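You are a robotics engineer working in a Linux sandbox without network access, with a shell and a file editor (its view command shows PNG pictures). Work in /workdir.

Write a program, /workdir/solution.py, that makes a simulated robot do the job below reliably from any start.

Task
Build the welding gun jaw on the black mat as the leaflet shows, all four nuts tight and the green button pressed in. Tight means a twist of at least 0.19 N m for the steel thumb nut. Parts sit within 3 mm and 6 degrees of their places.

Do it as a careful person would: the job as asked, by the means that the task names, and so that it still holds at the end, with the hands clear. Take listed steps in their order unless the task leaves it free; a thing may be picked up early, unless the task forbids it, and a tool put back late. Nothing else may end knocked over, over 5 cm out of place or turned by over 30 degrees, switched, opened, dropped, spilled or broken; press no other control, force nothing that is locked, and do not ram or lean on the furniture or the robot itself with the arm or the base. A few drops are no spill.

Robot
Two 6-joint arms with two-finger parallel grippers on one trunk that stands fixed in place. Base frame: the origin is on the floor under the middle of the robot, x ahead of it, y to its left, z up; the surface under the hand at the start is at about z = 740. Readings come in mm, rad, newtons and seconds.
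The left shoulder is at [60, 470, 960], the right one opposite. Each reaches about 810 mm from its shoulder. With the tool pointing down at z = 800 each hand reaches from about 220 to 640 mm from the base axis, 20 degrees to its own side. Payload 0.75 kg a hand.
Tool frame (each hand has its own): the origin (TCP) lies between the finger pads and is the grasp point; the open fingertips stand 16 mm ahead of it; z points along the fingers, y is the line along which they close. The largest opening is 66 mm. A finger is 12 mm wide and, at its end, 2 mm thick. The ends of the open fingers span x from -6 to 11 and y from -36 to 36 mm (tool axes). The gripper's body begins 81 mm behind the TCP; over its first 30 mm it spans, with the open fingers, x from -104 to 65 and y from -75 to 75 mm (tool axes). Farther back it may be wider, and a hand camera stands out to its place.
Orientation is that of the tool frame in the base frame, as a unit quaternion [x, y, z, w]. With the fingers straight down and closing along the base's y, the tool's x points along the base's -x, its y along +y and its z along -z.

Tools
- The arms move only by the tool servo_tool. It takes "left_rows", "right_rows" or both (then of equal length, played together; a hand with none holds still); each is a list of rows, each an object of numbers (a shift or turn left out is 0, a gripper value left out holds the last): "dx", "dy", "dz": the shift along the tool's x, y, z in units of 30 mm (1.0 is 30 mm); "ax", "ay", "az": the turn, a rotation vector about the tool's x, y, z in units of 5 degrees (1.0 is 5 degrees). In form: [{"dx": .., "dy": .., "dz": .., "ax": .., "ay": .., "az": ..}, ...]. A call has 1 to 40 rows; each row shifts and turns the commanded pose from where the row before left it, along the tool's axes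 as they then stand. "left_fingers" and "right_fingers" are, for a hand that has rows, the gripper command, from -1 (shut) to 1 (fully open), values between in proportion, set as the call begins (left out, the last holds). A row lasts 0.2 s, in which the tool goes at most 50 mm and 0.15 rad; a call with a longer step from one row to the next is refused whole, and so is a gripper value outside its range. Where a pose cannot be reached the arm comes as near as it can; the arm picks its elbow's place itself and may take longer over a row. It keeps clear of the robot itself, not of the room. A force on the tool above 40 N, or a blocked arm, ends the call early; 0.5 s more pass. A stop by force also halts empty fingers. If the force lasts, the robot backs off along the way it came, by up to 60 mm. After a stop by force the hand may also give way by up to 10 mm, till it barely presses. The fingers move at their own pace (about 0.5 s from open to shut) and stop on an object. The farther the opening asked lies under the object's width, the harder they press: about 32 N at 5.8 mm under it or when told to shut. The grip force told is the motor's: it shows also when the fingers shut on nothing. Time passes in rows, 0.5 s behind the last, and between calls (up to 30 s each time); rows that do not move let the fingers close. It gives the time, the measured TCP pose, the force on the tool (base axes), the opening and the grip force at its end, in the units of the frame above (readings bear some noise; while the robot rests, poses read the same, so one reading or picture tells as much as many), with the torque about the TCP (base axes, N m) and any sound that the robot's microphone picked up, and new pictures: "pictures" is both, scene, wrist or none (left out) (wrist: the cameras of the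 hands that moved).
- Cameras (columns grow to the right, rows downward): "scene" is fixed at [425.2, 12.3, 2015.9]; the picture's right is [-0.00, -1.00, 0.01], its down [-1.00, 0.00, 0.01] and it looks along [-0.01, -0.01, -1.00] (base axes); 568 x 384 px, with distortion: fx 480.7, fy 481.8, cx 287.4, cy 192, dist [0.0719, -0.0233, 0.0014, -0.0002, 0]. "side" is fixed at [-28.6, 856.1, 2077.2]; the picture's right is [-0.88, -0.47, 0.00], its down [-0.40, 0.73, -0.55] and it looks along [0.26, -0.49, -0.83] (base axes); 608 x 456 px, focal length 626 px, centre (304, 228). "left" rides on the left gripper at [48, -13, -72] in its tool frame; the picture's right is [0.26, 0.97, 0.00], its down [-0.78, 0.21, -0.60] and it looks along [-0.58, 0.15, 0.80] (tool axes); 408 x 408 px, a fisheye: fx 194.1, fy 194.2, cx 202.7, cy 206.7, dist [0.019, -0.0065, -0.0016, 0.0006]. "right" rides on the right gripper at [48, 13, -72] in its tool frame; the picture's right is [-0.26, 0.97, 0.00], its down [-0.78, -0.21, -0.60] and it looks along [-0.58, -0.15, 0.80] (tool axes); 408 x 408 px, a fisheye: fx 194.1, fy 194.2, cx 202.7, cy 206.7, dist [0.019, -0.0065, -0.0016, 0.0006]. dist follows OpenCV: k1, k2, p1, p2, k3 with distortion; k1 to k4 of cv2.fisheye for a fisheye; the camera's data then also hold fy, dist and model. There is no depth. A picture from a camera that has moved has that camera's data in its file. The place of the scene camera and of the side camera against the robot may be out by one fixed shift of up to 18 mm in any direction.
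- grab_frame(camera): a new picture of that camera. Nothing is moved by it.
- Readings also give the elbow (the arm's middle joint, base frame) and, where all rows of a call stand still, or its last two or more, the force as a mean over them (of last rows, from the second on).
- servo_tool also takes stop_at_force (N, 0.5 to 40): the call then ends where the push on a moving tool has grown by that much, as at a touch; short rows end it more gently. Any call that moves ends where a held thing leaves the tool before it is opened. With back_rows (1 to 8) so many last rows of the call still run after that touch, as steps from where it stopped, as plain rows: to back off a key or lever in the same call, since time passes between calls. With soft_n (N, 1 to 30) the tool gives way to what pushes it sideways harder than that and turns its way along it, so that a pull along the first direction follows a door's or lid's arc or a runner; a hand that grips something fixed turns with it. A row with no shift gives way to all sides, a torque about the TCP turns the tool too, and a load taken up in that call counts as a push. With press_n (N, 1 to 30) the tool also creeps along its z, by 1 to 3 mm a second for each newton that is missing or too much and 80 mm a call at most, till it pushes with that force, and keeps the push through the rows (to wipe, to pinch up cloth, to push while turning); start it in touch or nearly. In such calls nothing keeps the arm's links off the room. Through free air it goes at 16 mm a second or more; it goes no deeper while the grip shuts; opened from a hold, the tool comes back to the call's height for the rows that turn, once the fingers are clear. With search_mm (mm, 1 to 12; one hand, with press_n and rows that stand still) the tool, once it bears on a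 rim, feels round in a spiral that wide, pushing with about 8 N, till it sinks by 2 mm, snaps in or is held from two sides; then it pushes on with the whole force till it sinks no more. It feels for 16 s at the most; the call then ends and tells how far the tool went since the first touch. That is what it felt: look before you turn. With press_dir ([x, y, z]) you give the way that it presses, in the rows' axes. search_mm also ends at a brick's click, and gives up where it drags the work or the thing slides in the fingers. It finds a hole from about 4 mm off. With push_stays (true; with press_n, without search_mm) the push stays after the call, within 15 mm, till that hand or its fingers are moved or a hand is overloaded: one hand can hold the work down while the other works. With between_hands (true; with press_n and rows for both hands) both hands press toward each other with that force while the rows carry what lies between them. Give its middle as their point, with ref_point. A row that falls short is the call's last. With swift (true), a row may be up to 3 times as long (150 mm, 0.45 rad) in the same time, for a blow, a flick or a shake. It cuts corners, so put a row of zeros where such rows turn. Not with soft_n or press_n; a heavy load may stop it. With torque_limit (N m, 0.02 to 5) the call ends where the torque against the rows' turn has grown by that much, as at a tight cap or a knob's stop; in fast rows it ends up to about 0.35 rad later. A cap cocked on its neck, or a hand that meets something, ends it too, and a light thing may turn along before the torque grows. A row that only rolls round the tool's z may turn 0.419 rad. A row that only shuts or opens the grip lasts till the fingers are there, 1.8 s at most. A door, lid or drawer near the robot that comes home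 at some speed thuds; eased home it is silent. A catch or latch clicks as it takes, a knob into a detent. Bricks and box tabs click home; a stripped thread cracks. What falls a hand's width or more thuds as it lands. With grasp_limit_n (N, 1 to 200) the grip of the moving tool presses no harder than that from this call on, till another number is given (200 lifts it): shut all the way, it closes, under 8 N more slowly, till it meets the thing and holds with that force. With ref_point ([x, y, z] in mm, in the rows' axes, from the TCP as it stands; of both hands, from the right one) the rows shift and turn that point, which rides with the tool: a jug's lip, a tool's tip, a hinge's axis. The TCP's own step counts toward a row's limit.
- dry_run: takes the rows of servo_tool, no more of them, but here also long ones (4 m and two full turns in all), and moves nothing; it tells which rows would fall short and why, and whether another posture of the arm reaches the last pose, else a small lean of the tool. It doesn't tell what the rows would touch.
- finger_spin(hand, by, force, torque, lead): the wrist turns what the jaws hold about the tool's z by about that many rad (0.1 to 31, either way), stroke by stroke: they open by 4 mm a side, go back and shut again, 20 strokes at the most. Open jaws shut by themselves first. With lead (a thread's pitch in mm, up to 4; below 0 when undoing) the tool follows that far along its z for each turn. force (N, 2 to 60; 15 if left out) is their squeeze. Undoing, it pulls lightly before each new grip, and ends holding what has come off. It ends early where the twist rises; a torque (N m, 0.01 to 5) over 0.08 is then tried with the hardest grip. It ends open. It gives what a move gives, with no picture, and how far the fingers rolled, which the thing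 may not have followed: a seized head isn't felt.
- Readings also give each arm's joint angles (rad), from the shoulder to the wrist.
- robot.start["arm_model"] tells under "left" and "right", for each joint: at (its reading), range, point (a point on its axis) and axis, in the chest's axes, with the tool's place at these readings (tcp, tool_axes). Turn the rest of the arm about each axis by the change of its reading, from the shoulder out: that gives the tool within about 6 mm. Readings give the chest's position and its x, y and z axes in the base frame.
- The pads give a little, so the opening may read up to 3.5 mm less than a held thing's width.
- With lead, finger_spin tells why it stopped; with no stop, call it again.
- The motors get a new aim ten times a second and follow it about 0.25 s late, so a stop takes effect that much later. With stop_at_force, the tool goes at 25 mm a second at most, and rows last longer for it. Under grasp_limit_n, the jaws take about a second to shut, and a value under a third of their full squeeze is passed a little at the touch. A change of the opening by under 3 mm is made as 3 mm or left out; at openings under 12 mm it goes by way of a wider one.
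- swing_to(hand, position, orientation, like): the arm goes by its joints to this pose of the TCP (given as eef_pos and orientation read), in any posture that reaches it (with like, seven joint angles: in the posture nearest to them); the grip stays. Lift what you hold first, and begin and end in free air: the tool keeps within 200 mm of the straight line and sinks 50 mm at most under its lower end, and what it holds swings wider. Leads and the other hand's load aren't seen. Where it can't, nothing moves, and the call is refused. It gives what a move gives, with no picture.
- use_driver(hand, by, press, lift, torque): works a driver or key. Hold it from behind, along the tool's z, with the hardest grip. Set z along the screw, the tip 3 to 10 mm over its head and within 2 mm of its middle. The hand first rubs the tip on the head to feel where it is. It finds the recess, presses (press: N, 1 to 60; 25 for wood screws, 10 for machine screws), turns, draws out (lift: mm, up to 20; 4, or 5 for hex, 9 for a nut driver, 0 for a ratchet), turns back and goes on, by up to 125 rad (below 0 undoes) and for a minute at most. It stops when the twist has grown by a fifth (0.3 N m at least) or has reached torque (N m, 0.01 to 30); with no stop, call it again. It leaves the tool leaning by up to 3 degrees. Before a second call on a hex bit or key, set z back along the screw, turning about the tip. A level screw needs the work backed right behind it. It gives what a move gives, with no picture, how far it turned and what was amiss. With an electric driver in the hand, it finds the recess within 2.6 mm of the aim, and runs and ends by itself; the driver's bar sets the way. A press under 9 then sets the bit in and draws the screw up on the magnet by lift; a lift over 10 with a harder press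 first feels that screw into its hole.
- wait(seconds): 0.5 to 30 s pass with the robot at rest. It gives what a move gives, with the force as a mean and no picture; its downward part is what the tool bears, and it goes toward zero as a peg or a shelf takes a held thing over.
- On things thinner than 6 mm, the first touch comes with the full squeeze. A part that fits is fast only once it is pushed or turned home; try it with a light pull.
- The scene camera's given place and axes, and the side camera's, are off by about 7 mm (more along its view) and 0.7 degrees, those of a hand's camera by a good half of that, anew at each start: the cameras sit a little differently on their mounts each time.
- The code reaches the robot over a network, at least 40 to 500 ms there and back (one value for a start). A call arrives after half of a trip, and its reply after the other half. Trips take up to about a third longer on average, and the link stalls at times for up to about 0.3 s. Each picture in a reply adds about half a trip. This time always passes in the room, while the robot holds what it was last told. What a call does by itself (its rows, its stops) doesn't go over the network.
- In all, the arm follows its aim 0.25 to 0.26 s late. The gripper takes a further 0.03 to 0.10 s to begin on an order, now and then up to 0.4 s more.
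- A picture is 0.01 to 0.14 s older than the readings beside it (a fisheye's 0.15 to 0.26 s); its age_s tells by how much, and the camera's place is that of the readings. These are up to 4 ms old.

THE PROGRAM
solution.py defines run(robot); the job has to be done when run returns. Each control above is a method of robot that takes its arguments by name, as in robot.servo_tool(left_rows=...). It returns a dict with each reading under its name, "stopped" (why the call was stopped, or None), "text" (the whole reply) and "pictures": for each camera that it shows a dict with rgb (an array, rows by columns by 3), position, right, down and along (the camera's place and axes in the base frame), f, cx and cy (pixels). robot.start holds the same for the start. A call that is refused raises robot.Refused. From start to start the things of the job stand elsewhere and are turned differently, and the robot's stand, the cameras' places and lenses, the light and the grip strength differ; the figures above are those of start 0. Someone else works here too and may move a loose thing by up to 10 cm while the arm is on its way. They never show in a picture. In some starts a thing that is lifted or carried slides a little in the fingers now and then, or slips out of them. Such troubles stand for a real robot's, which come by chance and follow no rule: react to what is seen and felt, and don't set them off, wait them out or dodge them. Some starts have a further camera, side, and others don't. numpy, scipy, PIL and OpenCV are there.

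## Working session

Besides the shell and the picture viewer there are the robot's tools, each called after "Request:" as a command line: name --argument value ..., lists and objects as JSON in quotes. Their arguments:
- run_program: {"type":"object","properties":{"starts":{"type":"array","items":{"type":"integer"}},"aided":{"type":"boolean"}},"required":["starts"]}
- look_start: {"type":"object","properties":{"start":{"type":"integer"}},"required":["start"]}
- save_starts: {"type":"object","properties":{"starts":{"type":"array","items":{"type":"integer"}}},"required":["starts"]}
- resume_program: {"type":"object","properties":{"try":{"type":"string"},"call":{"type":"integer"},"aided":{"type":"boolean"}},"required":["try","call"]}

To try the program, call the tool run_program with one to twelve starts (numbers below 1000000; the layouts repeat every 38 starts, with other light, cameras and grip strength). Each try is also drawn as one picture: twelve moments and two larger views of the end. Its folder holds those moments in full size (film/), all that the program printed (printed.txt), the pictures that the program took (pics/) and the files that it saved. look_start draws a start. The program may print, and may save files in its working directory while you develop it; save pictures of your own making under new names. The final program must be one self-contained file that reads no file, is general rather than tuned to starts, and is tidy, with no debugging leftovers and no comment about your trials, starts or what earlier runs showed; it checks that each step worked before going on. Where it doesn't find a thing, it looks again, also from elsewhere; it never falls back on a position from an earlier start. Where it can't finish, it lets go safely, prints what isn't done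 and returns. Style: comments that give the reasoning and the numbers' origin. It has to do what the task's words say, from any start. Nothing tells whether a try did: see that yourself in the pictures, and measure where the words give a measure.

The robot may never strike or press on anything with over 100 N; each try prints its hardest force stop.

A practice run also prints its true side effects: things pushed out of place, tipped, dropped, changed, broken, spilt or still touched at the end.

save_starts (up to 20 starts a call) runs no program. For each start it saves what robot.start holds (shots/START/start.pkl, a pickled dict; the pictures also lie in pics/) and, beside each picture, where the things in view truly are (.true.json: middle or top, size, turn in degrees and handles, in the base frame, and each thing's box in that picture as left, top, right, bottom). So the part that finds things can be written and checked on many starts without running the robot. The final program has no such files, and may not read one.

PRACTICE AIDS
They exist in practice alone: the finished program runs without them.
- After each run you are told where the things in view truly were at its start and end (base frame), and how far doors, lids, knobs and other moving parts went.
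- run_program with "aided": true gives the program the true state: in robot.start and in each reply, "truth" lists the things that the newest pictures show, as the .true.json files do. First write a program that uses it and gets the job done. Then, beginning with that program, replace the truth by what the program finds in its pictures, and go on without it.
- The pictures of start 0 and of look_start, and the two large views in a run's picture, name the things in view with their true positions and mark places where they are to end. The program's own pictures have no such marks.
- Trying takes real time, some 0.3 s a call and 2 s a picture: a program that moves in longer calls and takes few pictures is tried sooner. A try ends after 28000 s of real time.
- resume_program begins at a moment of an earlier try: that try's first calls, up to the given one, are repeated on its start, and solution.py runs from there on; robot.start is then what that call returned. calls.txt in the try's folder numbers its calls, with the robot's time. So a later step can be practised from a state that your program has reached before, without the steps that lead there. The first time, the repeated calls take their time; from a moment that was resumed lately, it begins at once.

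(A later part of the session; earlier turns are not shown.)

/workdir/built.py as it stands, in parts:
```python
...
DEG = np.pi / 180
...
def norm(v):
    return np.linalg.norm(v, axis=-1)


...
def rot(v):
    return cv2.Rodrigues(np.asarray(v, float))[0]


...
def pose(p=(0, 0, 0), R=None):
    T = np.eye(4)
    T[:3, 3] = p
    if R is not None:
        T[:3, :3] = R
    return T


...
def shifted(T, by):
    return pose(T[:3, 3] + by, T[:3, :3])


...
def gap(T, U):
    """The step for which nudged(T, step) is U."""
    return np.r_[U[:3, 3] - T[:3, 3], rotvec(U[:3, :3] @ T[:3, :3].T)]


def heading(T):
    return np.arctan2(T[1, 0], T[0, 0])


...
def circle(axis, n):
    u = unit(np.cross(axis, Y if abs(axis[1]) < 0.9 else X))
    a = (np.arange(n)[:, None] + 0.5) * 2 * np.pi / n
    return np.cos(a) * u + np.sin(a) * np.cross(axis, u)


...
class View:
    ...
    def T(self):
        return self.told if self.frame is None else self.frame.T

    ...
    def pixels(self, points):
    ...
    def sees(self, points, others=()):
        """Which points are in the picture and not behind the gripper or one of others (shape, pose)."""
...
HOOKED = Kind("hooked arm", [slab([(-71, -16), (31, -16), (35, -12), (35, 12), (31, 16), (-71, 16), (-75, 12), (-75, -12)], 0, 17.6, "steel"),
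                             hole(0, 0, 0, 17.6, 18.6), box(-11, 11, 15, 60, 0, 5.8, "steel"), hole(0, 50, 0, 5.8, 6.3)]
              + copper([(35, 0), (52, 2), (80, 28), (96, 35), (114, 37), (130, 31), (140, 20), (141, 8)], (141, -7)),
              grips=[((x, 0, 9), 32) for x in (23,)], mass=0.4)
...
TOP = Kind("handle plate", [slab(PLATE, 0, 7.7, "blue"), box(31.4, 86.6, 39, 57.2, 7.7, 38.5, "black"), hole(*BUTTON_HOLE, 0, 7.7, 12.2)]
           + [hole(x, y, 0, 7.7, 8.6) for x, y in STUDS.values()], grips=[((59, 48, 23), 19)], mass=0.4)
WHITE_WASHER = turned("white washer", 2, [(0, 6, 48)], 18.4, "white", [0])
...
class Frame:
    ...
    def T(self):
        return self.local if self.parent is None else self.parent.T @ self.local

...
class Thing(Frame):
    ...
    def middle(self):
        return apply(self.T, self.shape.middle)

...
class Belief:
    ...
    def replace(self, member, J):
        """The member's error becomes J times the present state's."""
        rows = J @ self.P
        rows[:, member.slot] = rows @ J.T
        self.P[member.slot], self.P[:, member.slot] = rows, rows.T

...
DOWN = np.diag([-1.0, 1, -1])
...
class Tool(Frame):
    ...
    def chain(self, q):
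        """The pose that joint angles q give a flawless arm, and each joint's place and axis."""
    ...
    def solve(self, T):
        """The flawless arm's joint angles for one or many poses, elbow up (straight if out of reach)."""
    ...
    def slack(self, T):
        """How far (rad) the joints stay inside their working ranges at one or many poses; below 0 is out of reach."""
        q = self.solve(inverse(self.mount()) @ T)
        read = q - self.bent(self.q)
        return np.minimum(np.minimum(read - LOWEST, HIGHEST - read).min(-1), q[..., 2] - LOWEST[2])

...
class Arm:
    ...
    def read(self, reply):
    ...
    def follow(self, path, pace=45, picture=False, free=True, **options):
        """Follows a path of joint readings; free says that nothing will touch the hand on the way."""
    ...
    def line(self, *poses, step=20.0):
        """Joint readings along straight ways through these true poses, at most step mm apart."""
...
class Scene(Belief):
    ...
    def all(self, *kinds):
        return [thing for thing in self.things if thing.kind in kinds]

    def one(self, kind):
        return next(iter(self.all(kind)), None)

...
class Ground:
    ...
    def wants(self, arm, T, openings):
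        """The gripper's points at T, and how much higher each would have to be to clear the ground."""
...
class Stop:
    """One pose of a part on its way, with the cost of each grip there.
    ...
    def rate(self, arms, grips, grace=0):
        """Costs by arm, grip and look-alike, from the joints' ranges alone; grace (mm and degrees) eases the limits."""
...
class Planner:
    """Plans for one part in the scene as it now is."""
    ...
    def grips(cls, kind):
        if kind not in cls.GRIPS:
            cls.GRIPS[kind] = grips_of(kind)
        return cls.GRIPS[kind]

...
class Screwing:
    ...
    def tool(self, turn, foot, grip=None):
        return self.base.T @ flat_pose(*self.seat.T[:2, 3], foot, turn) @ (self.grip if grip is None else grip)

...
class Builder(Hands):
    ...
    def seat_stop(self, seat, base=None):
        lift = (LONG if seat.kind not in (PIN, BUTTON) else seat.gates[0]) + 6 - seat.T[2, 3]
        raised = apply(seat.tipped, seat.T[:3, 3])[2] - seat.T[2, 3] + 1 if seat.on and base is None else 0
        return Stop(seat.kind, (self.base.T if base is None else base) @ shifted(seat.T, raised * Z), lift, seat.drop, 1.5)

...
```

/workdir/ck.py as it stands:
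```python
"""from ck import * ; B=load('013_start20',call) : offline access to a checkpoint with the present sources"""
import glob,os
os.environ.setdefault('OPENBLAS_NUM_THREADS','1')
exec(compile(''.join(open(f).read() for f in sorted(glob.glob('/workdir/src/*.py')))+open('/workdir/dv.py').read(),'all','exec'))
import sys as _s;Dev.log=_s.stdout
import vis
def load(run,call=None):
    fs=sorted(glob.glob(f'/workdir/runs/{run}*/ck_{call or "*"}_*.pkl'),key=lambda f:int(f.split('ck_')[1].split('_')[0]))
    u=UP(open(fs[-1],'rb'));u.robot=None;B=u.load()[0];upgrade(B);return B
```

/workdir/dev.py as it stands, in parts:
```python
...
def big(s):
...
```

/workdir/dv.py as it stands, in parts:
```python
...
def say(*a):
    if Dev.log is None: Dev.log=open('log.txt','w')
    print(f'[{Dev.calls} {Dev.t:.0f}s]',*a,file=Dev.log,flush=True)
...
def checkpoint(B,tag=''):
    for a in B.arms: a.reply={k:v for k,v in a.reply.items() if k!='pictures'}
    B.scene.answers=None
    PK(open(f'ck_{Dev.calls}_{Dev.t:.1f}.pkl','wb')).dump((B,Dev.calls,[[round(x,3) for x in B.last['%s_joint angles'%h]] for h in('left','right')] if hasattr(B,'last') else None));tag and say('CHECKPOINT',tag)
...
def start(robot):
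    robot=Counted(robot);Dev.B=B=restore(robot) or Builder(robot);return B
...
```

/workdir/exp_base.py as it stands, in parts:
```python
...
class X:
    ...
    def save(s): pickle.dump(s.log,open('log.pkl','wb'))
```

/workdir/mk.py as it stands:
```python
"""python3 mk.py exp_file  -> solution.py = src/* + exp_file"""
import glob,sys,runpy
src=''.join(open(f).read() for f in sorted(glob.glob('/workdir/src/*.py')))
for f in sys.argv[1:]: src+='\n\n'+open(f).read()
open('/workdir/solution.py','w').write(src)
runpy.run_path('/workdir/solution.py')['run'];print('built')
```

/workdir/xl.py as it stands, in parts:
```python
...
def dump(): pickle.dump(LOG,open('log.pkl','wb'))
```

View /workdir/v/a.png

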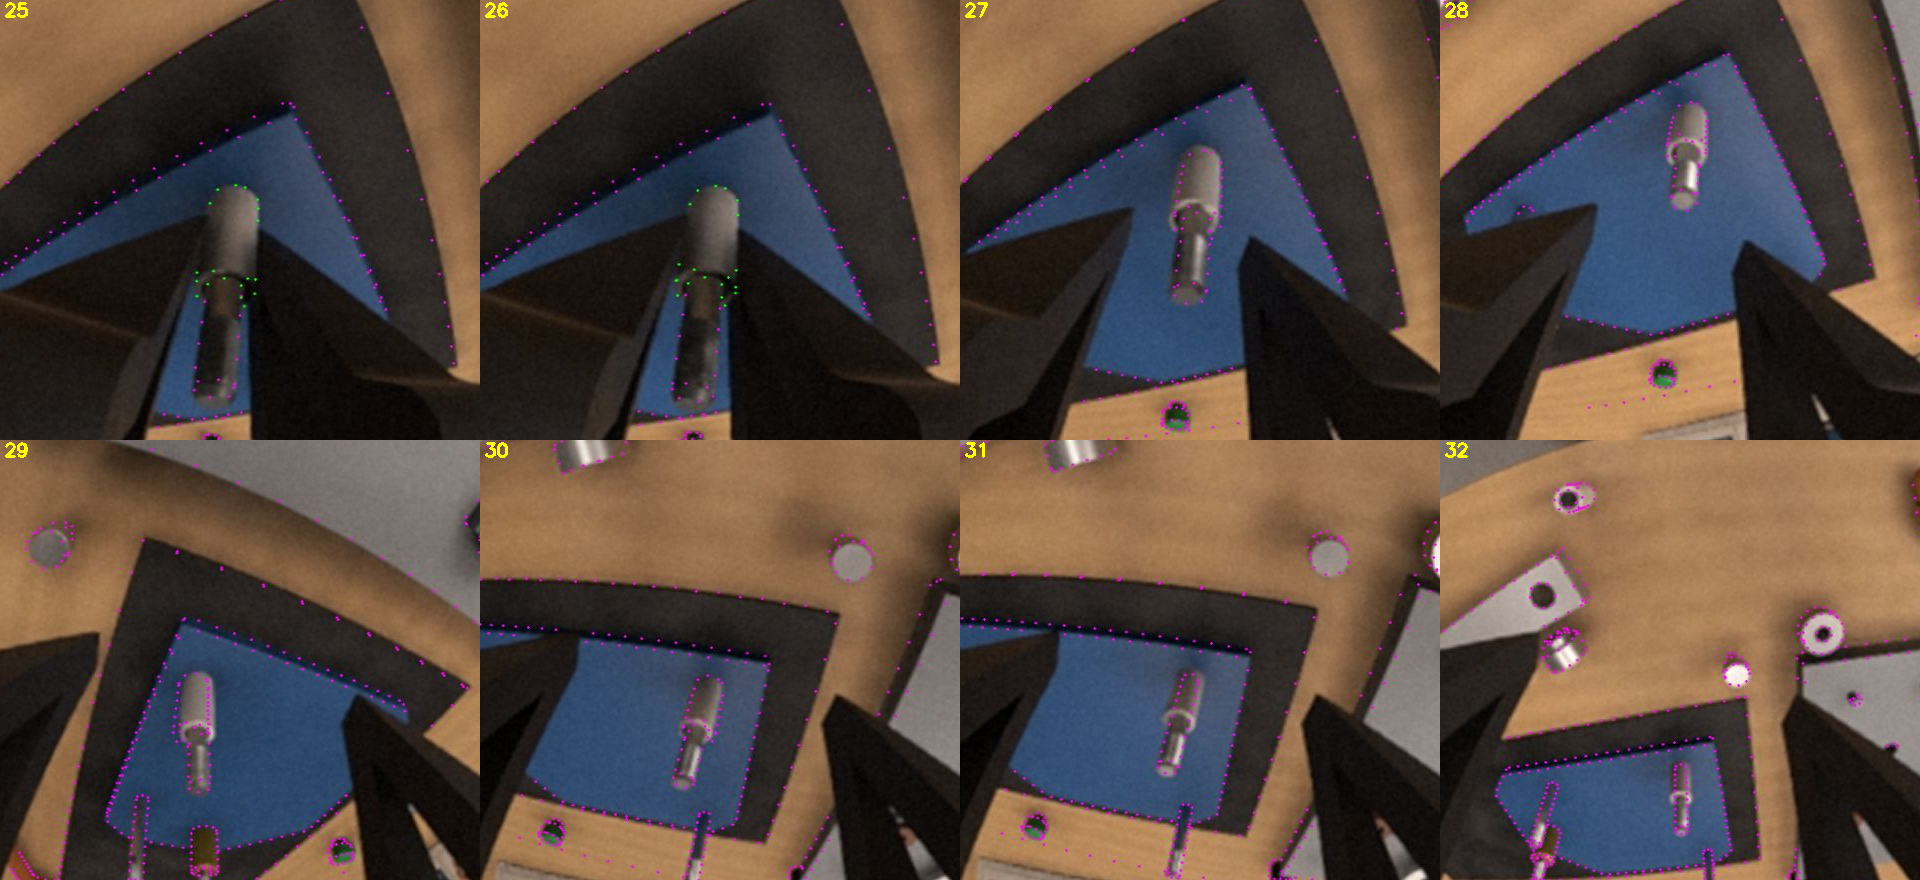

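```bash
cd /workdir; cat > t33.py <<'E'
from ck import *
def why(B,thing,seat):
    P=Planner(B.scene,B.arms,thing);G=P.grips(thing.kind)
    for name,st in (('start',Stop(thing.kind,thing.T)),('goal',B.seat_stop(seat))):
        st.rate(B.arms,G)
        print(name,thing.T[:3,3].round(),round(heading(thing.T)/DEG),'finite by arm',np.isfinite(st.best).sum(1),'of',len(G['T']))
        for a in range(2):
            rows=[]
            for g in np.argsort(st.best[a])[:40]:
                if np.isfinite(st.best[a,g]):
                    k=st.costs[a,g].argmin();pts,w=P.fixed.wants(B.arms[a],st.tools[g,k],(G['width'][g],G['width'][g]+7))
                    rows.append((round(float(w.max()),1),round(np.arccos(-st.tools[g,k,2,2])/DEG),pts[w.argmax()].round().tolist()))
            print('   ',a,sorted(rows)[:4])
        if not np.isfinite(st.best).any():
            for a in B.arms:
                sl=a.tool.slack(st.tools);g,k=np.unravel_index(sl.argmax(),sl.shape);print('   best slack',sl.max()/DEG,a.tool.solve(st.tools[g,k])/DEG)
B=load('036_start20');why(B,B.scene.one(HOOKED),B.seats[6])
B=load('036_start7');why(B,B.scene.one(TOP),B.seats[12])
B=load('036_start0');why(B,min(B.scene.all(WHITE_WASHER),key=lambda t:t.middle[2]),B.seats[3])
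why(B,max(B.scene.all(WHITE_WASHER),key=lambda t:t.middle[2]),B.seats[3])
E
python3 t33.py
```

```text
start [212. 347. 740.] -90 finite by arm [79  0] of 113
    0 [(72.2, 0, [183.0, 335.0, 764.0]), (72.3, 0, [183.0, 313.0, 764.0]), (72.8, 8, [183.0, 314.0, 763.0]), (73.8, 8, [183.0, 311.0, 762.0])]
    1 []
goal [212. 347. 740.] -90 finite by arm [51 66] of 113
    0 [(-6.2, 8, [392.0, -18.0, 763.0]), (-6.2, 8, [392.0, -18.0, 763.0]), (-5.7, 15, [392.0, -18.0, 763.0]), (-4.3, 8, [392.0, -18.0, 761.0])]
    1 [(-8.9, 30, [393.0, -18.0, 766.0]), (-8.4, 22, [393.0, -19.0, 765.0]), (-8.4, 22, [393.0, -19.0, 765.0]), (-7.9, 15, [393.0, -19.0, 765.0])]
start [ 800. -279.  740.] 143 finite by arm [0 0] of 120
    0 []
    1 []
   best slack -18.972729456960344 [-46.92  82.08  11.23 -12.2  138.1  164.63]
   best slack -17.07571652746113 [ 28.98  81.19  19.47 -53.35  64.33 -96.37]
goal [ 800. -279.  740.] 143 finite by arm [72  0] of 120
    0 [(-18.1, 7, [499.0, 124.0, 801.0]), (-18.1, 7, [499.0, 124.0, 801.0]), (-17.7, 0, [498.0, 132.0, 802.0]), (-17.7, 0, [498.0, 132.0, 802.0])]
    1 []
start [339.  30. 739.] 0 finite by arm [120 120] of 192
    0 [(1.1, 0, [361.0, 49.0, 740.0]), (1.1, 0, [361.0, 49.0, 740.0]), (1.8, 7, [321.0, 53.0, 739.0]), (1.8, 7, [321.0, 53.0, 739.0])]
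    1 [(1.7, 7, [312.0, 41.0, 739.0]), (1.7, 7, [312.0, 41.0, 739.0]), (2.3, 15, [312.0, 41.0, 739.0]), (2.3, 15, [312.0, 41.0, 739.0])]
goal [339.  30. 739.] 0 finite by arm [ 2 80] of 192
    0 [(80.5, 53, [499.0, 71.0, 729.0]), (80.5, 53, [499.0, 71.0, 729.0])]
    1 [(10.8, 37, [507.0, -39.0, 799.0]), (10.8, 37, [507.0, -39.0, 799.0]), (11.8, 30, [506.0, -39.0, 798.0]), (11.8, 30, [506.0, -39.0, 798.0])]
start [633. 331. 764.] 0 finite by arm [120   0] of 192
    0 [(-5.4, 9, [621.0, 305.0, 764.0]), (-5.4, 9, [621.0, 305.0, 764.0]), (-5.2, 8, [609.0, 314.0, 764.0]), (-5.2, 8, [609.0, 314.0, 764.0])]
    1 []
goal [633. 331. 764.] 0 finite by arm [ 2 80] of 192
    0 [(80.5, 53, [499.0, 71.0, 729.0]), (80.5, 53, [499.0, 71.0, 729.0])]
    1 [(10.8, 37, [507.0, -39.0, 799.0]), (10.8, 37, [507.0, -39.0, 799.0]), (11.8, 30, [506.0, -39.0, 798.0]), (11.8, 30, [506.0, -39.0, 798.0])]
```

```bash
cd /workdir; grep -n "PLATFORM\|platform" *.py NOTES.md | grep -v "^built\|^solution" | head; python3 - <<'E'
import subprocess,re,cv2,vis,glob,numpy as np
t=open('/workdir/runs/036_start20/log.txt').read().split('SEAT 6')[1]
n=re.findall(r' o(\d+) ',t)[:2];print(n)
ims=[cv2.imread(f'runs/036_start20/o{int(k):03d}.jpg')[...,::-1] for k in n]
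f=sorted(glob.glob('runs/036_start20/film/*'));print(f)
im=cv2.imread(f[-1])[...,::-1];im=cv2.resize(im,None,fx=816/im.shape[0],fy=816/im.shape[0])
vis.save('a',cv2.resize(np.hstack(ims+[im]),None,fx=.7,fy=.7,interpolation=cv2.INTER_AREA))
E
```

```text
['86', '87']
['runs/036_start20/film/00_0s.png', 'runs/036_start20/film/01_25s.png', 'runs/036_start20/film/02_45s.png', 'runs/036_start20/film/03_73s.png', 'runs/036_start20/film/04_133s.png', 'runs/036_start20/film/05_183s.png', 'runs/036_start20/film/06_220s.png', 'runs/036_start20/film/07_273s.png', 'runs/036_start20/film/08_339s.png', 'runs/036_start20/film/09_427s.png', 'runs/036_start20/film/10_502s.png', 'runs/036_start20/film/11_590s.png']
```

View /workdir/v/a.png

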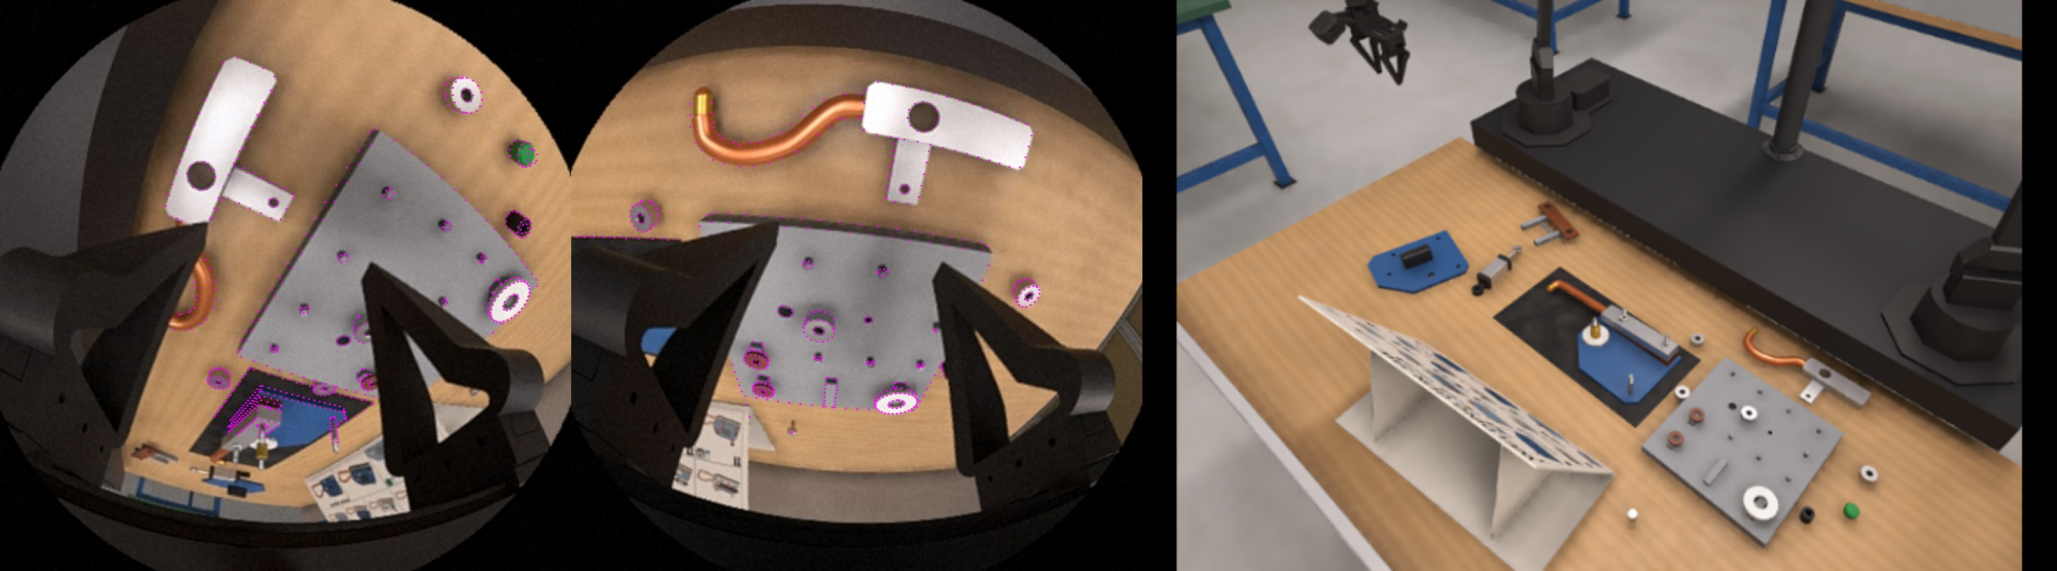

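```bash
cd /workdir; cat > t34.py <<'E'
from dev import *
ims=[]
for s in (8,1):
    S,arms,d=big(s)
    xs=np.arange(130,200,1.);zs=np.arange(730,880,1.);ys=np.arange(0,560,10.)
    X,Zz,Yy=np.meshgrid(xs,zs,ys,indexing='ij');P=np.stack([X,Yy,Zz],-1).reshape(-1,3)
    tot=np.zeros(len(P));cnt=np.zeros(len(P))
    for v in S.views:
        if v.arm.side!='left' or not v.used: continue
        g=np.log(cv2.GaussianBlur(v.rgb.astype(np.float32).mean(-1),(0,0),1.0)+8)
        m=np.hypot(cv2.Sobel(g,-1,1,0),cv2.Sobel(g,-1,0,1))
        px=v.pixels(P);ok=(norm(P-v.eye)<330)&(norm(px-204)<185)&(px[:,1]<230)
        ok[ok]=v.sees(P[ok])
        tot[ok]+=np.minimum(m[px[ok,1].round().astype(int),px[ok,0].round().astype(int)],1.2);cnt+=ok
    sc=tot.reshape(X.shape).sum(-1)/(cnt.reshape(X.shape).sum(-1)+5)
    pk=np.argwhere((sc>=cv2.dilate(sc,np.ones((15,15))))&(sc>.3));print(s,[(xs[i],zs[j],round(sc[i,j],2)) for i,j in pk])
    ims.append(cv2.resize(np.repeat((sc.T[::-1]/sc.max()*255).astype(np.uint8)[...,None],3,-1),None,fx=4,fy=4))
    v=[v for v in S.views if v.arm.side=='left'][12];im=cv2.resize(v.rgb,(600,600))
    for x,z in((182,835),(182,770)):
        for p in v.pixels(np.c_[ys*0+x,ys,ys*0+z]): cv2.circle(im,tuple(map(int,p*600/408)),1,(255,0,0),-1)
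    ims.append(im)
vis.save('a',np.hstack(ims))
E
python3 t34.py
```

```text
8 [(np.float64(136.0), np.float64(735.0), np.float64(0.94)), (np.float64(137.0), np.float64(808.0), np.float64(0.32)), (np.float64(160.0), np.float64(757.0), np.float64(0.94)), (np.float64(192.0), np.float64(733.0), np.float64(0.47)), (np.float64(199.0), np.float64(793.0), np.float64(0.66))]
1 [(np.float64(130.0), np.float64(816.0), np.float64(0.34)), (np.float64(134.0), np.float64(804.0), np.float64(0.37)), (np.float64(135.0), np.float64(805.0), np.float64(0.37)), (np.float64(136.0), np.float64(806.0), np.float64(0.37)), (np.float64(152.0), np.float64(831.0), np.float64(0.36)), (np.float64(153.0), np.float64(832.0), np.float64(0.36)), (np.float64(157.0), np.float64(756.0), np.float64(0.95)), (np.float64(158.0), np.float64(757.0), np.float64(0.95)), (np.float64(160.0), np.float64(761.0), np.float64(0.95)), (np.float64(161.0), np.float64(761.0), np.float64(0.95)), (np.float64(161.0), np.float64(762.0), np.float64(0.95)), (np.float64(161.0), np.float64(839.0), np.float64(0.34)), (np.float64(162.0), np.float64(761.0), np.float64(0.95)), (np.float64(162.0), np.float64(762.0), np.float64(0.95)), (np.float64(162.0), np.float64(840.0), np.float64(0.34)), (np.float64(163.0), np.float64(840.0), np.float64(0.34)), (np.float64(163.0), np.float64(841.0), np.float64(0.34)), (np.float64(164.0), np.float64(841.0), np.float64(0.34)), (np.float64(164.0), np.float64(842.0), np.float64(0.34)), (np.float64(165.0), np.float64(842.0), np.float64(0.34)), (np.float64(178.0), np.float64(780.0), np.float64(0.93)), (np.float64(179.0), np.float64(780.0), np.float64(0.93)), (np.float64(179.0), np.float64(781.0), np.float64(0.93)), (np.float64(180.0), np.float64(781.0), np.float64(0.93)), (np.float64(180.0), np.float64(782.0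), np.float64(0.93)), (np.float64(189.0), np.float64(730.0), np.float64(0.34)), (np.float64(195.0), np.float64(738.0), np.float64(0.34))]
```

View /workdir/v/a.png

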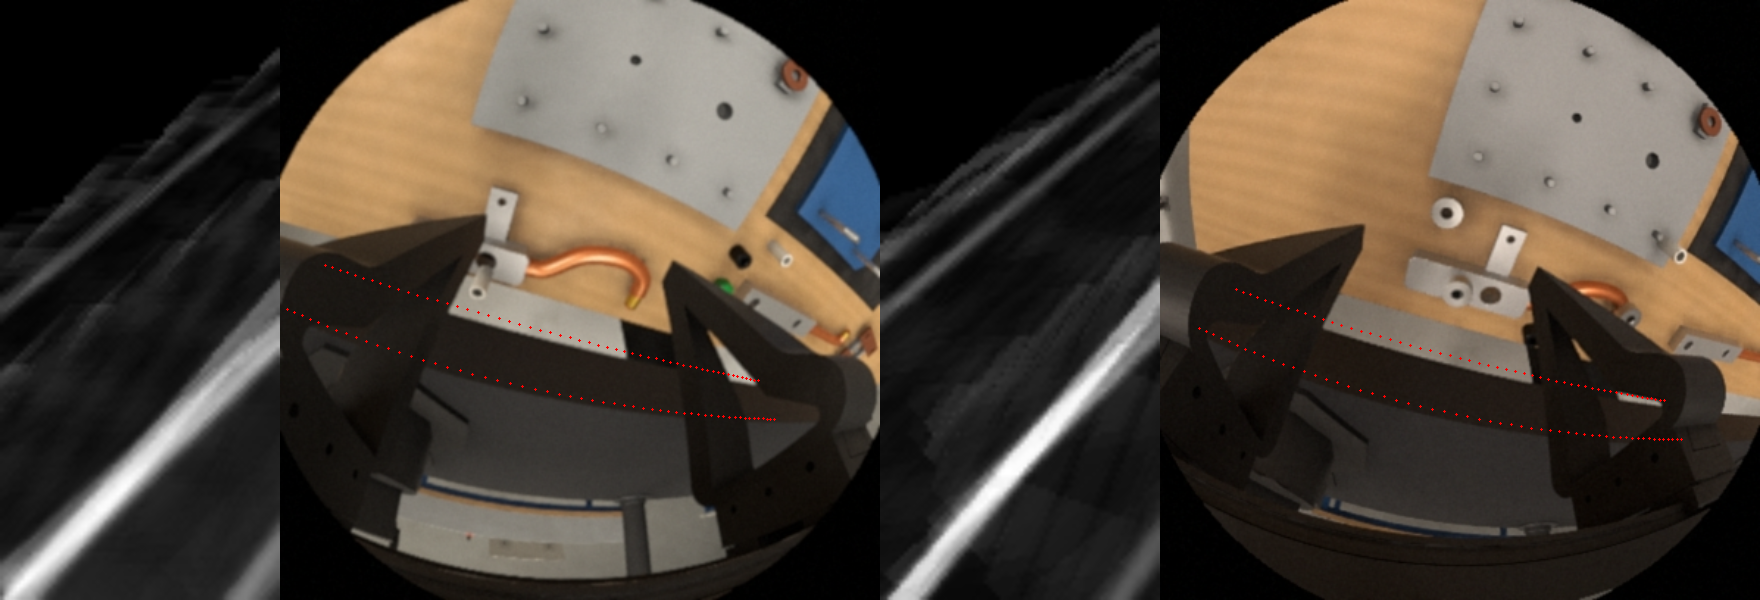

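```bash
cd /workdir; cat > x10.py <<'E'
def main(robot):
    B=start(robot);a=B.arms[0]
    def rows_to(Ts):
        out=[];A=a.tool.chain(a.q)[0]
        for T in Ts:
            st=gap(A,T);R=A[:3,:3];out.append(dict(zip(("dx","dy","dz","ax","ay","az"),map(float,np.r_[st[:3]/30@R,st[3:]/(5*DEG)@R]))));A=T
        return out
    for name,look,y in (('cam-y',-90,320),('cam+y',90,320),('cam-y',-90,150),('cam+x',0,250),('cam-x',-170,250)):
        R=rot(Z*look*DEG)@DOWN
        for z in (760,800,830):
            res=[]
            xs=np.arange(270,150,-5.)
            r=robot.dry_run(left_rows=rows_to([pose((x,y,z),R) for x in xs]))
            say(name,y,z,r['text'][:700].replace('\n',' | '))
    ims=[]
    for x,z,look in ((200,900,-90),(230,880,-90),(300,830,-170),(300,880,-170)):
        T=pose((x,200,z),rot(Z*look*DEG)@DOWN);B.busy=a
        a.follow(a.line(shifted(a.T,Z*max(900-a.T[2,3],0)),pose((x,200,900),T[:3,:3]),T),picture=True)
        v=B.look(a);ims.append((v.rgb,v.T,a.reply['left_eef_pos']))
    pickle.dump([(v.rgb,v.T,v.focal) for v in B.scene.views],open('views.pkl','wb'));checkpoint(B,'x')
E
python3 mk.py dv.py x10.py
```

```text
built
```

Request:
resume_program --try "036_start20" --call 175

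```text
start 20: the program ran to its end; ended at 599 s after 19 calls; force stops 0; side effects: none; picture: runs/037_start20/film.png
truly, at the start (base frame, mm): brown insulating strip middle [226.0, -273.0, 755.0], turned -106.0 degrees; white insulating sleeve middle [279.0, 286.0, 755.0], turned -119.0 degrees; white thrust washer middle [480.0, 387.0, 769.0], turned -90.0 degrees; brown insulating washer middle [480.0, 237.0, 768.0], turned -90.0 degrees; brown insulating strip middle [282.0, -289.0, 755.0], turned -106.0 degrees; white insulating sleeve middle [299.0, 436.0, 755.0], turned -7.0 degrees; white thrust washer middle [480.0, 312.0, 769.0], turned -90.0 degrees; brown insulating washer middle [425.0, 237.0, 768.0], turned -90.0 degrees; straight copper arm middle [258.0, -46.0, 749.0], turned -90.0 degrees; brass pivot bush middle [204.0, 187.0, 755.0], turned -133.0 degrees; hooked copper arm middle [230.0, 307.0, 749.0], turned -90.0 degrees; small air cylinder middle [410.0, -259.0, 754.0], turned -172.0 degrees; steel link pin middle [612.0, 260.0, 751.0], turned 177.0 degrees; black spacer middle [441.0, 443.0, 749.0], turned -78.0 degrees; blue handle plate middle [504.0, -394.0, 760.0], turned -17.0 degrees; green trigger button middle [395.0, 486.0, 749.0], turned 76.0 degrees
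truly, at the end (base frame, mm): brown insulating strip middle [226.0, -273.0, 755.0], turned -105.0 degrees; white insulating sleeve middle [356.0, 120.0, 766.0], turned -157.0 degrees; white thrust washer middle [480.0, 387.0, 769.0], turned -90.0 degrees; brown insulating washer middle [480.0, 237.0, 768.0], turned -90.0 degrees; brown insulating strip middle [357.0, 73.0, 754.0], turned 90.0 degrees; white insulating sleeve middle [356.0, 25.0, 766.0], turned -22.0 degrees; white thrust washer middle [405.0, 1.0, 754.0], turned -135.0 degrees; brown insulating washer middle [425.0, 237.0, 768.0], turned -90.0 degrees; straight copper arm middle [365.0, -8.0, 765.0], turned -90.0 degrees; brass pivot bush middle [406.0, 0.0, 766.0], turned 15.0 degrees; hooked copper arm middle [230.0, 308.0, 749.0], turned -91.0 degrees; small air cylinder middle [410.0, -259.0, 754.0], turned -172.0 degrees; steel link pin middle [612.0, 260.0, 751.0], turned 177.0 degrees; black spacer middle [441.0, 443.0, 749.0], turned -78.0 degrees; blue handle plate middle [504.0, -394.0, 760.0], turned -17.0 degrees; green trigger button middle [395.0, 486.0, 749.0], turned 76.0 degrees
```

```bash
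cd /workdir; grep -v "REPLY" runs/037*/log.txt | cut -c1-520 | head -24
```

```text
[175 0s] restored /workdir/runs/036_start20/ck_175_578.1.pkl 0.028999999999999897
[175 0s] cam-y 320 760 left hand would fall short: row 7, 8, 9, 10, 11, 12, 13, 14, 15, 16, 17, 18, 19, 20, 21, 22, 23, 24 (row 7: the arm would meet the robot's body; short by 8.0 mm and 0.0 rad; no clear posture reaches the last pose from here)
[175 0s] cam-y 320 800 left hand would fall short: row 10, 11, 12, 13, 14, 15, 16, 17, 18, 19, 20, 21, 22, 23, 24 (row 10: the arm would meet the robot's body; short by 6.0 mm and 0.0 rad; no clear posture reaches the last pose from here)
[175 0s] cam-y 320 830 left hand would fall short: row 12, 13, 14, 15, 16, 17, 18, 19, 20, 21, 22, 23, 24 (row 12: the arm would meet the robot's body; short by 3.0 mm and 0.0 rad; no clear posture reaches the last pose from here)
[175 0s] cam+y 320 760 left hand would fall short: row 7, 8, 9, 10, 11, 12, 13, 14, 15, 16, 17, 18, 19, 20, 21, 22, 23, 24 (row 7: the arm would meet the robot's body; short by 5.0 mm and 0.0 rad; no clear posture reaches the last pose from here)
[175 0s] cam+y 320 800 left hand would fall short: row 10, 11, 12, 13, 14, 15, 16, 17, 18, 19, 20, 21, 22, 23, 24 (row 10: the arm would meet the robot's body; short by 6.0 mm and 0.0 rad; no clear posture reaches the last pose from here)
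[175 0s] cam+y 320 830 left hand would fall short: row 13, 14, 15, 16, 17, 18, 19, 20, 21, 22, 23, 24 (row 13: the arm would meet the robot's body; short by 7.0 mm and 0.0 rad; no clear posture reaches the last pose from here)
[175 0s] cam-y 150 760 left hand would fall short: row 9, 10, 11, 12, 13, 14, 15, 16, 17, 18, 19, 20, 21, 22, 23, 24 (row 9: the arm would meet the robot's body; short by 6.0 mm and 0.0 rad; no clear posture reaches the last pose from here)
[175 0s] cam-y 150 800 left hand would fall short: row 10, 11, 12, 13, 14, 15, 16, 17, 18, 19, 20, 21, 22, 23, 24 (row 10: the arm would meet the robot's body; short by 5.0 mm and 0.0 rad; no clear posture reaches the last pose from here)
[175 0s] cam-y 150 830 left hand would fall short: row 13, 14, 15, 16, 17, 18, 19, 20, 21, 22, 23, 24 (row 13: the arm would meet the robot's body; short by 6.0 mm and 0.0 rad; no clear posture reaches the last pose from here; it does with the tool turned by [0.0, 0.524, 0.0] rad about the base axes)
[175 0s] cam+x 250 760 left hand would fall short: row 10, 11, 12, 13, 14, 15, 16, 17, 18, 19, 20, 21, 22, 23, 24 (row 10: the arm would meet the robot's body; short by 6.0 mm and 0.0 rad; no clear posture reaches the last pose from here)
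[175 0s] cam+x 250 800 left hand would fall short: row 17, 18, 19, 20, 21, 22, 23, 24 (row 17: the arm would meet the robot's body; short by 4.0 mm and 0.0 rad; no clear posture reaches the last pose from here)
[175 0s] cam+x 250 830 left hand would fall short: row 19, 20, 21, 22, 23, 24 (row 19: the arm would meet the robot's body; short by 7.0 mm and 0.0 rad; no clear posture reaches the last pose from here)
[175 0s] cam-x 250 760 left hand would fall short: row 14, 15, 16, 17, 18, 19, 20, 21, 22, 23, 24 (row 14: the arm would meet the robot's body; short by 7.0 mm and 0.0 rad; no clear posture reaches the last pose from here)
[175 0s] cam-x 250 800 left hand would fall short: row 15, 16, 17, 18, 19, 20, 21, 22, 23, 24 (row 15: the arm would meet the robot's body; short by 4.0 mm and 0.0 rad; no clear posture reaches the last pose from here)
[175 0s] cam-x 250 830 left hand would fall short: row 18, 19, 20, 21, 22, 23, 24 (row 18: the arm would meet the robot's body; short by 5.0 mm and 0.0 rad; no clear posture reaches the last pose from here)
[176 588s]    o0 l 0.82 s1.5 n6 F[-1.78  3.75 -0.75] w65.8 z901 cpu0.1
[177 590s]    o1 l 0.79 s0.9 n8 F[ 0.18 -0.69  2.13] w65.8 z880 cpu0.0
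[178 596s]    o2 l 0.84 s1.4 n8 F[ 0.81 -0.9   1.98] w65.8 z828 cpu0.1
[179 599s]    o3 l 0.84 s2.0 n8 F[ 0.96 -0.52  1.82] w65.8 z879 cpu0.1
[179 599s] CHECKPOINT x
```

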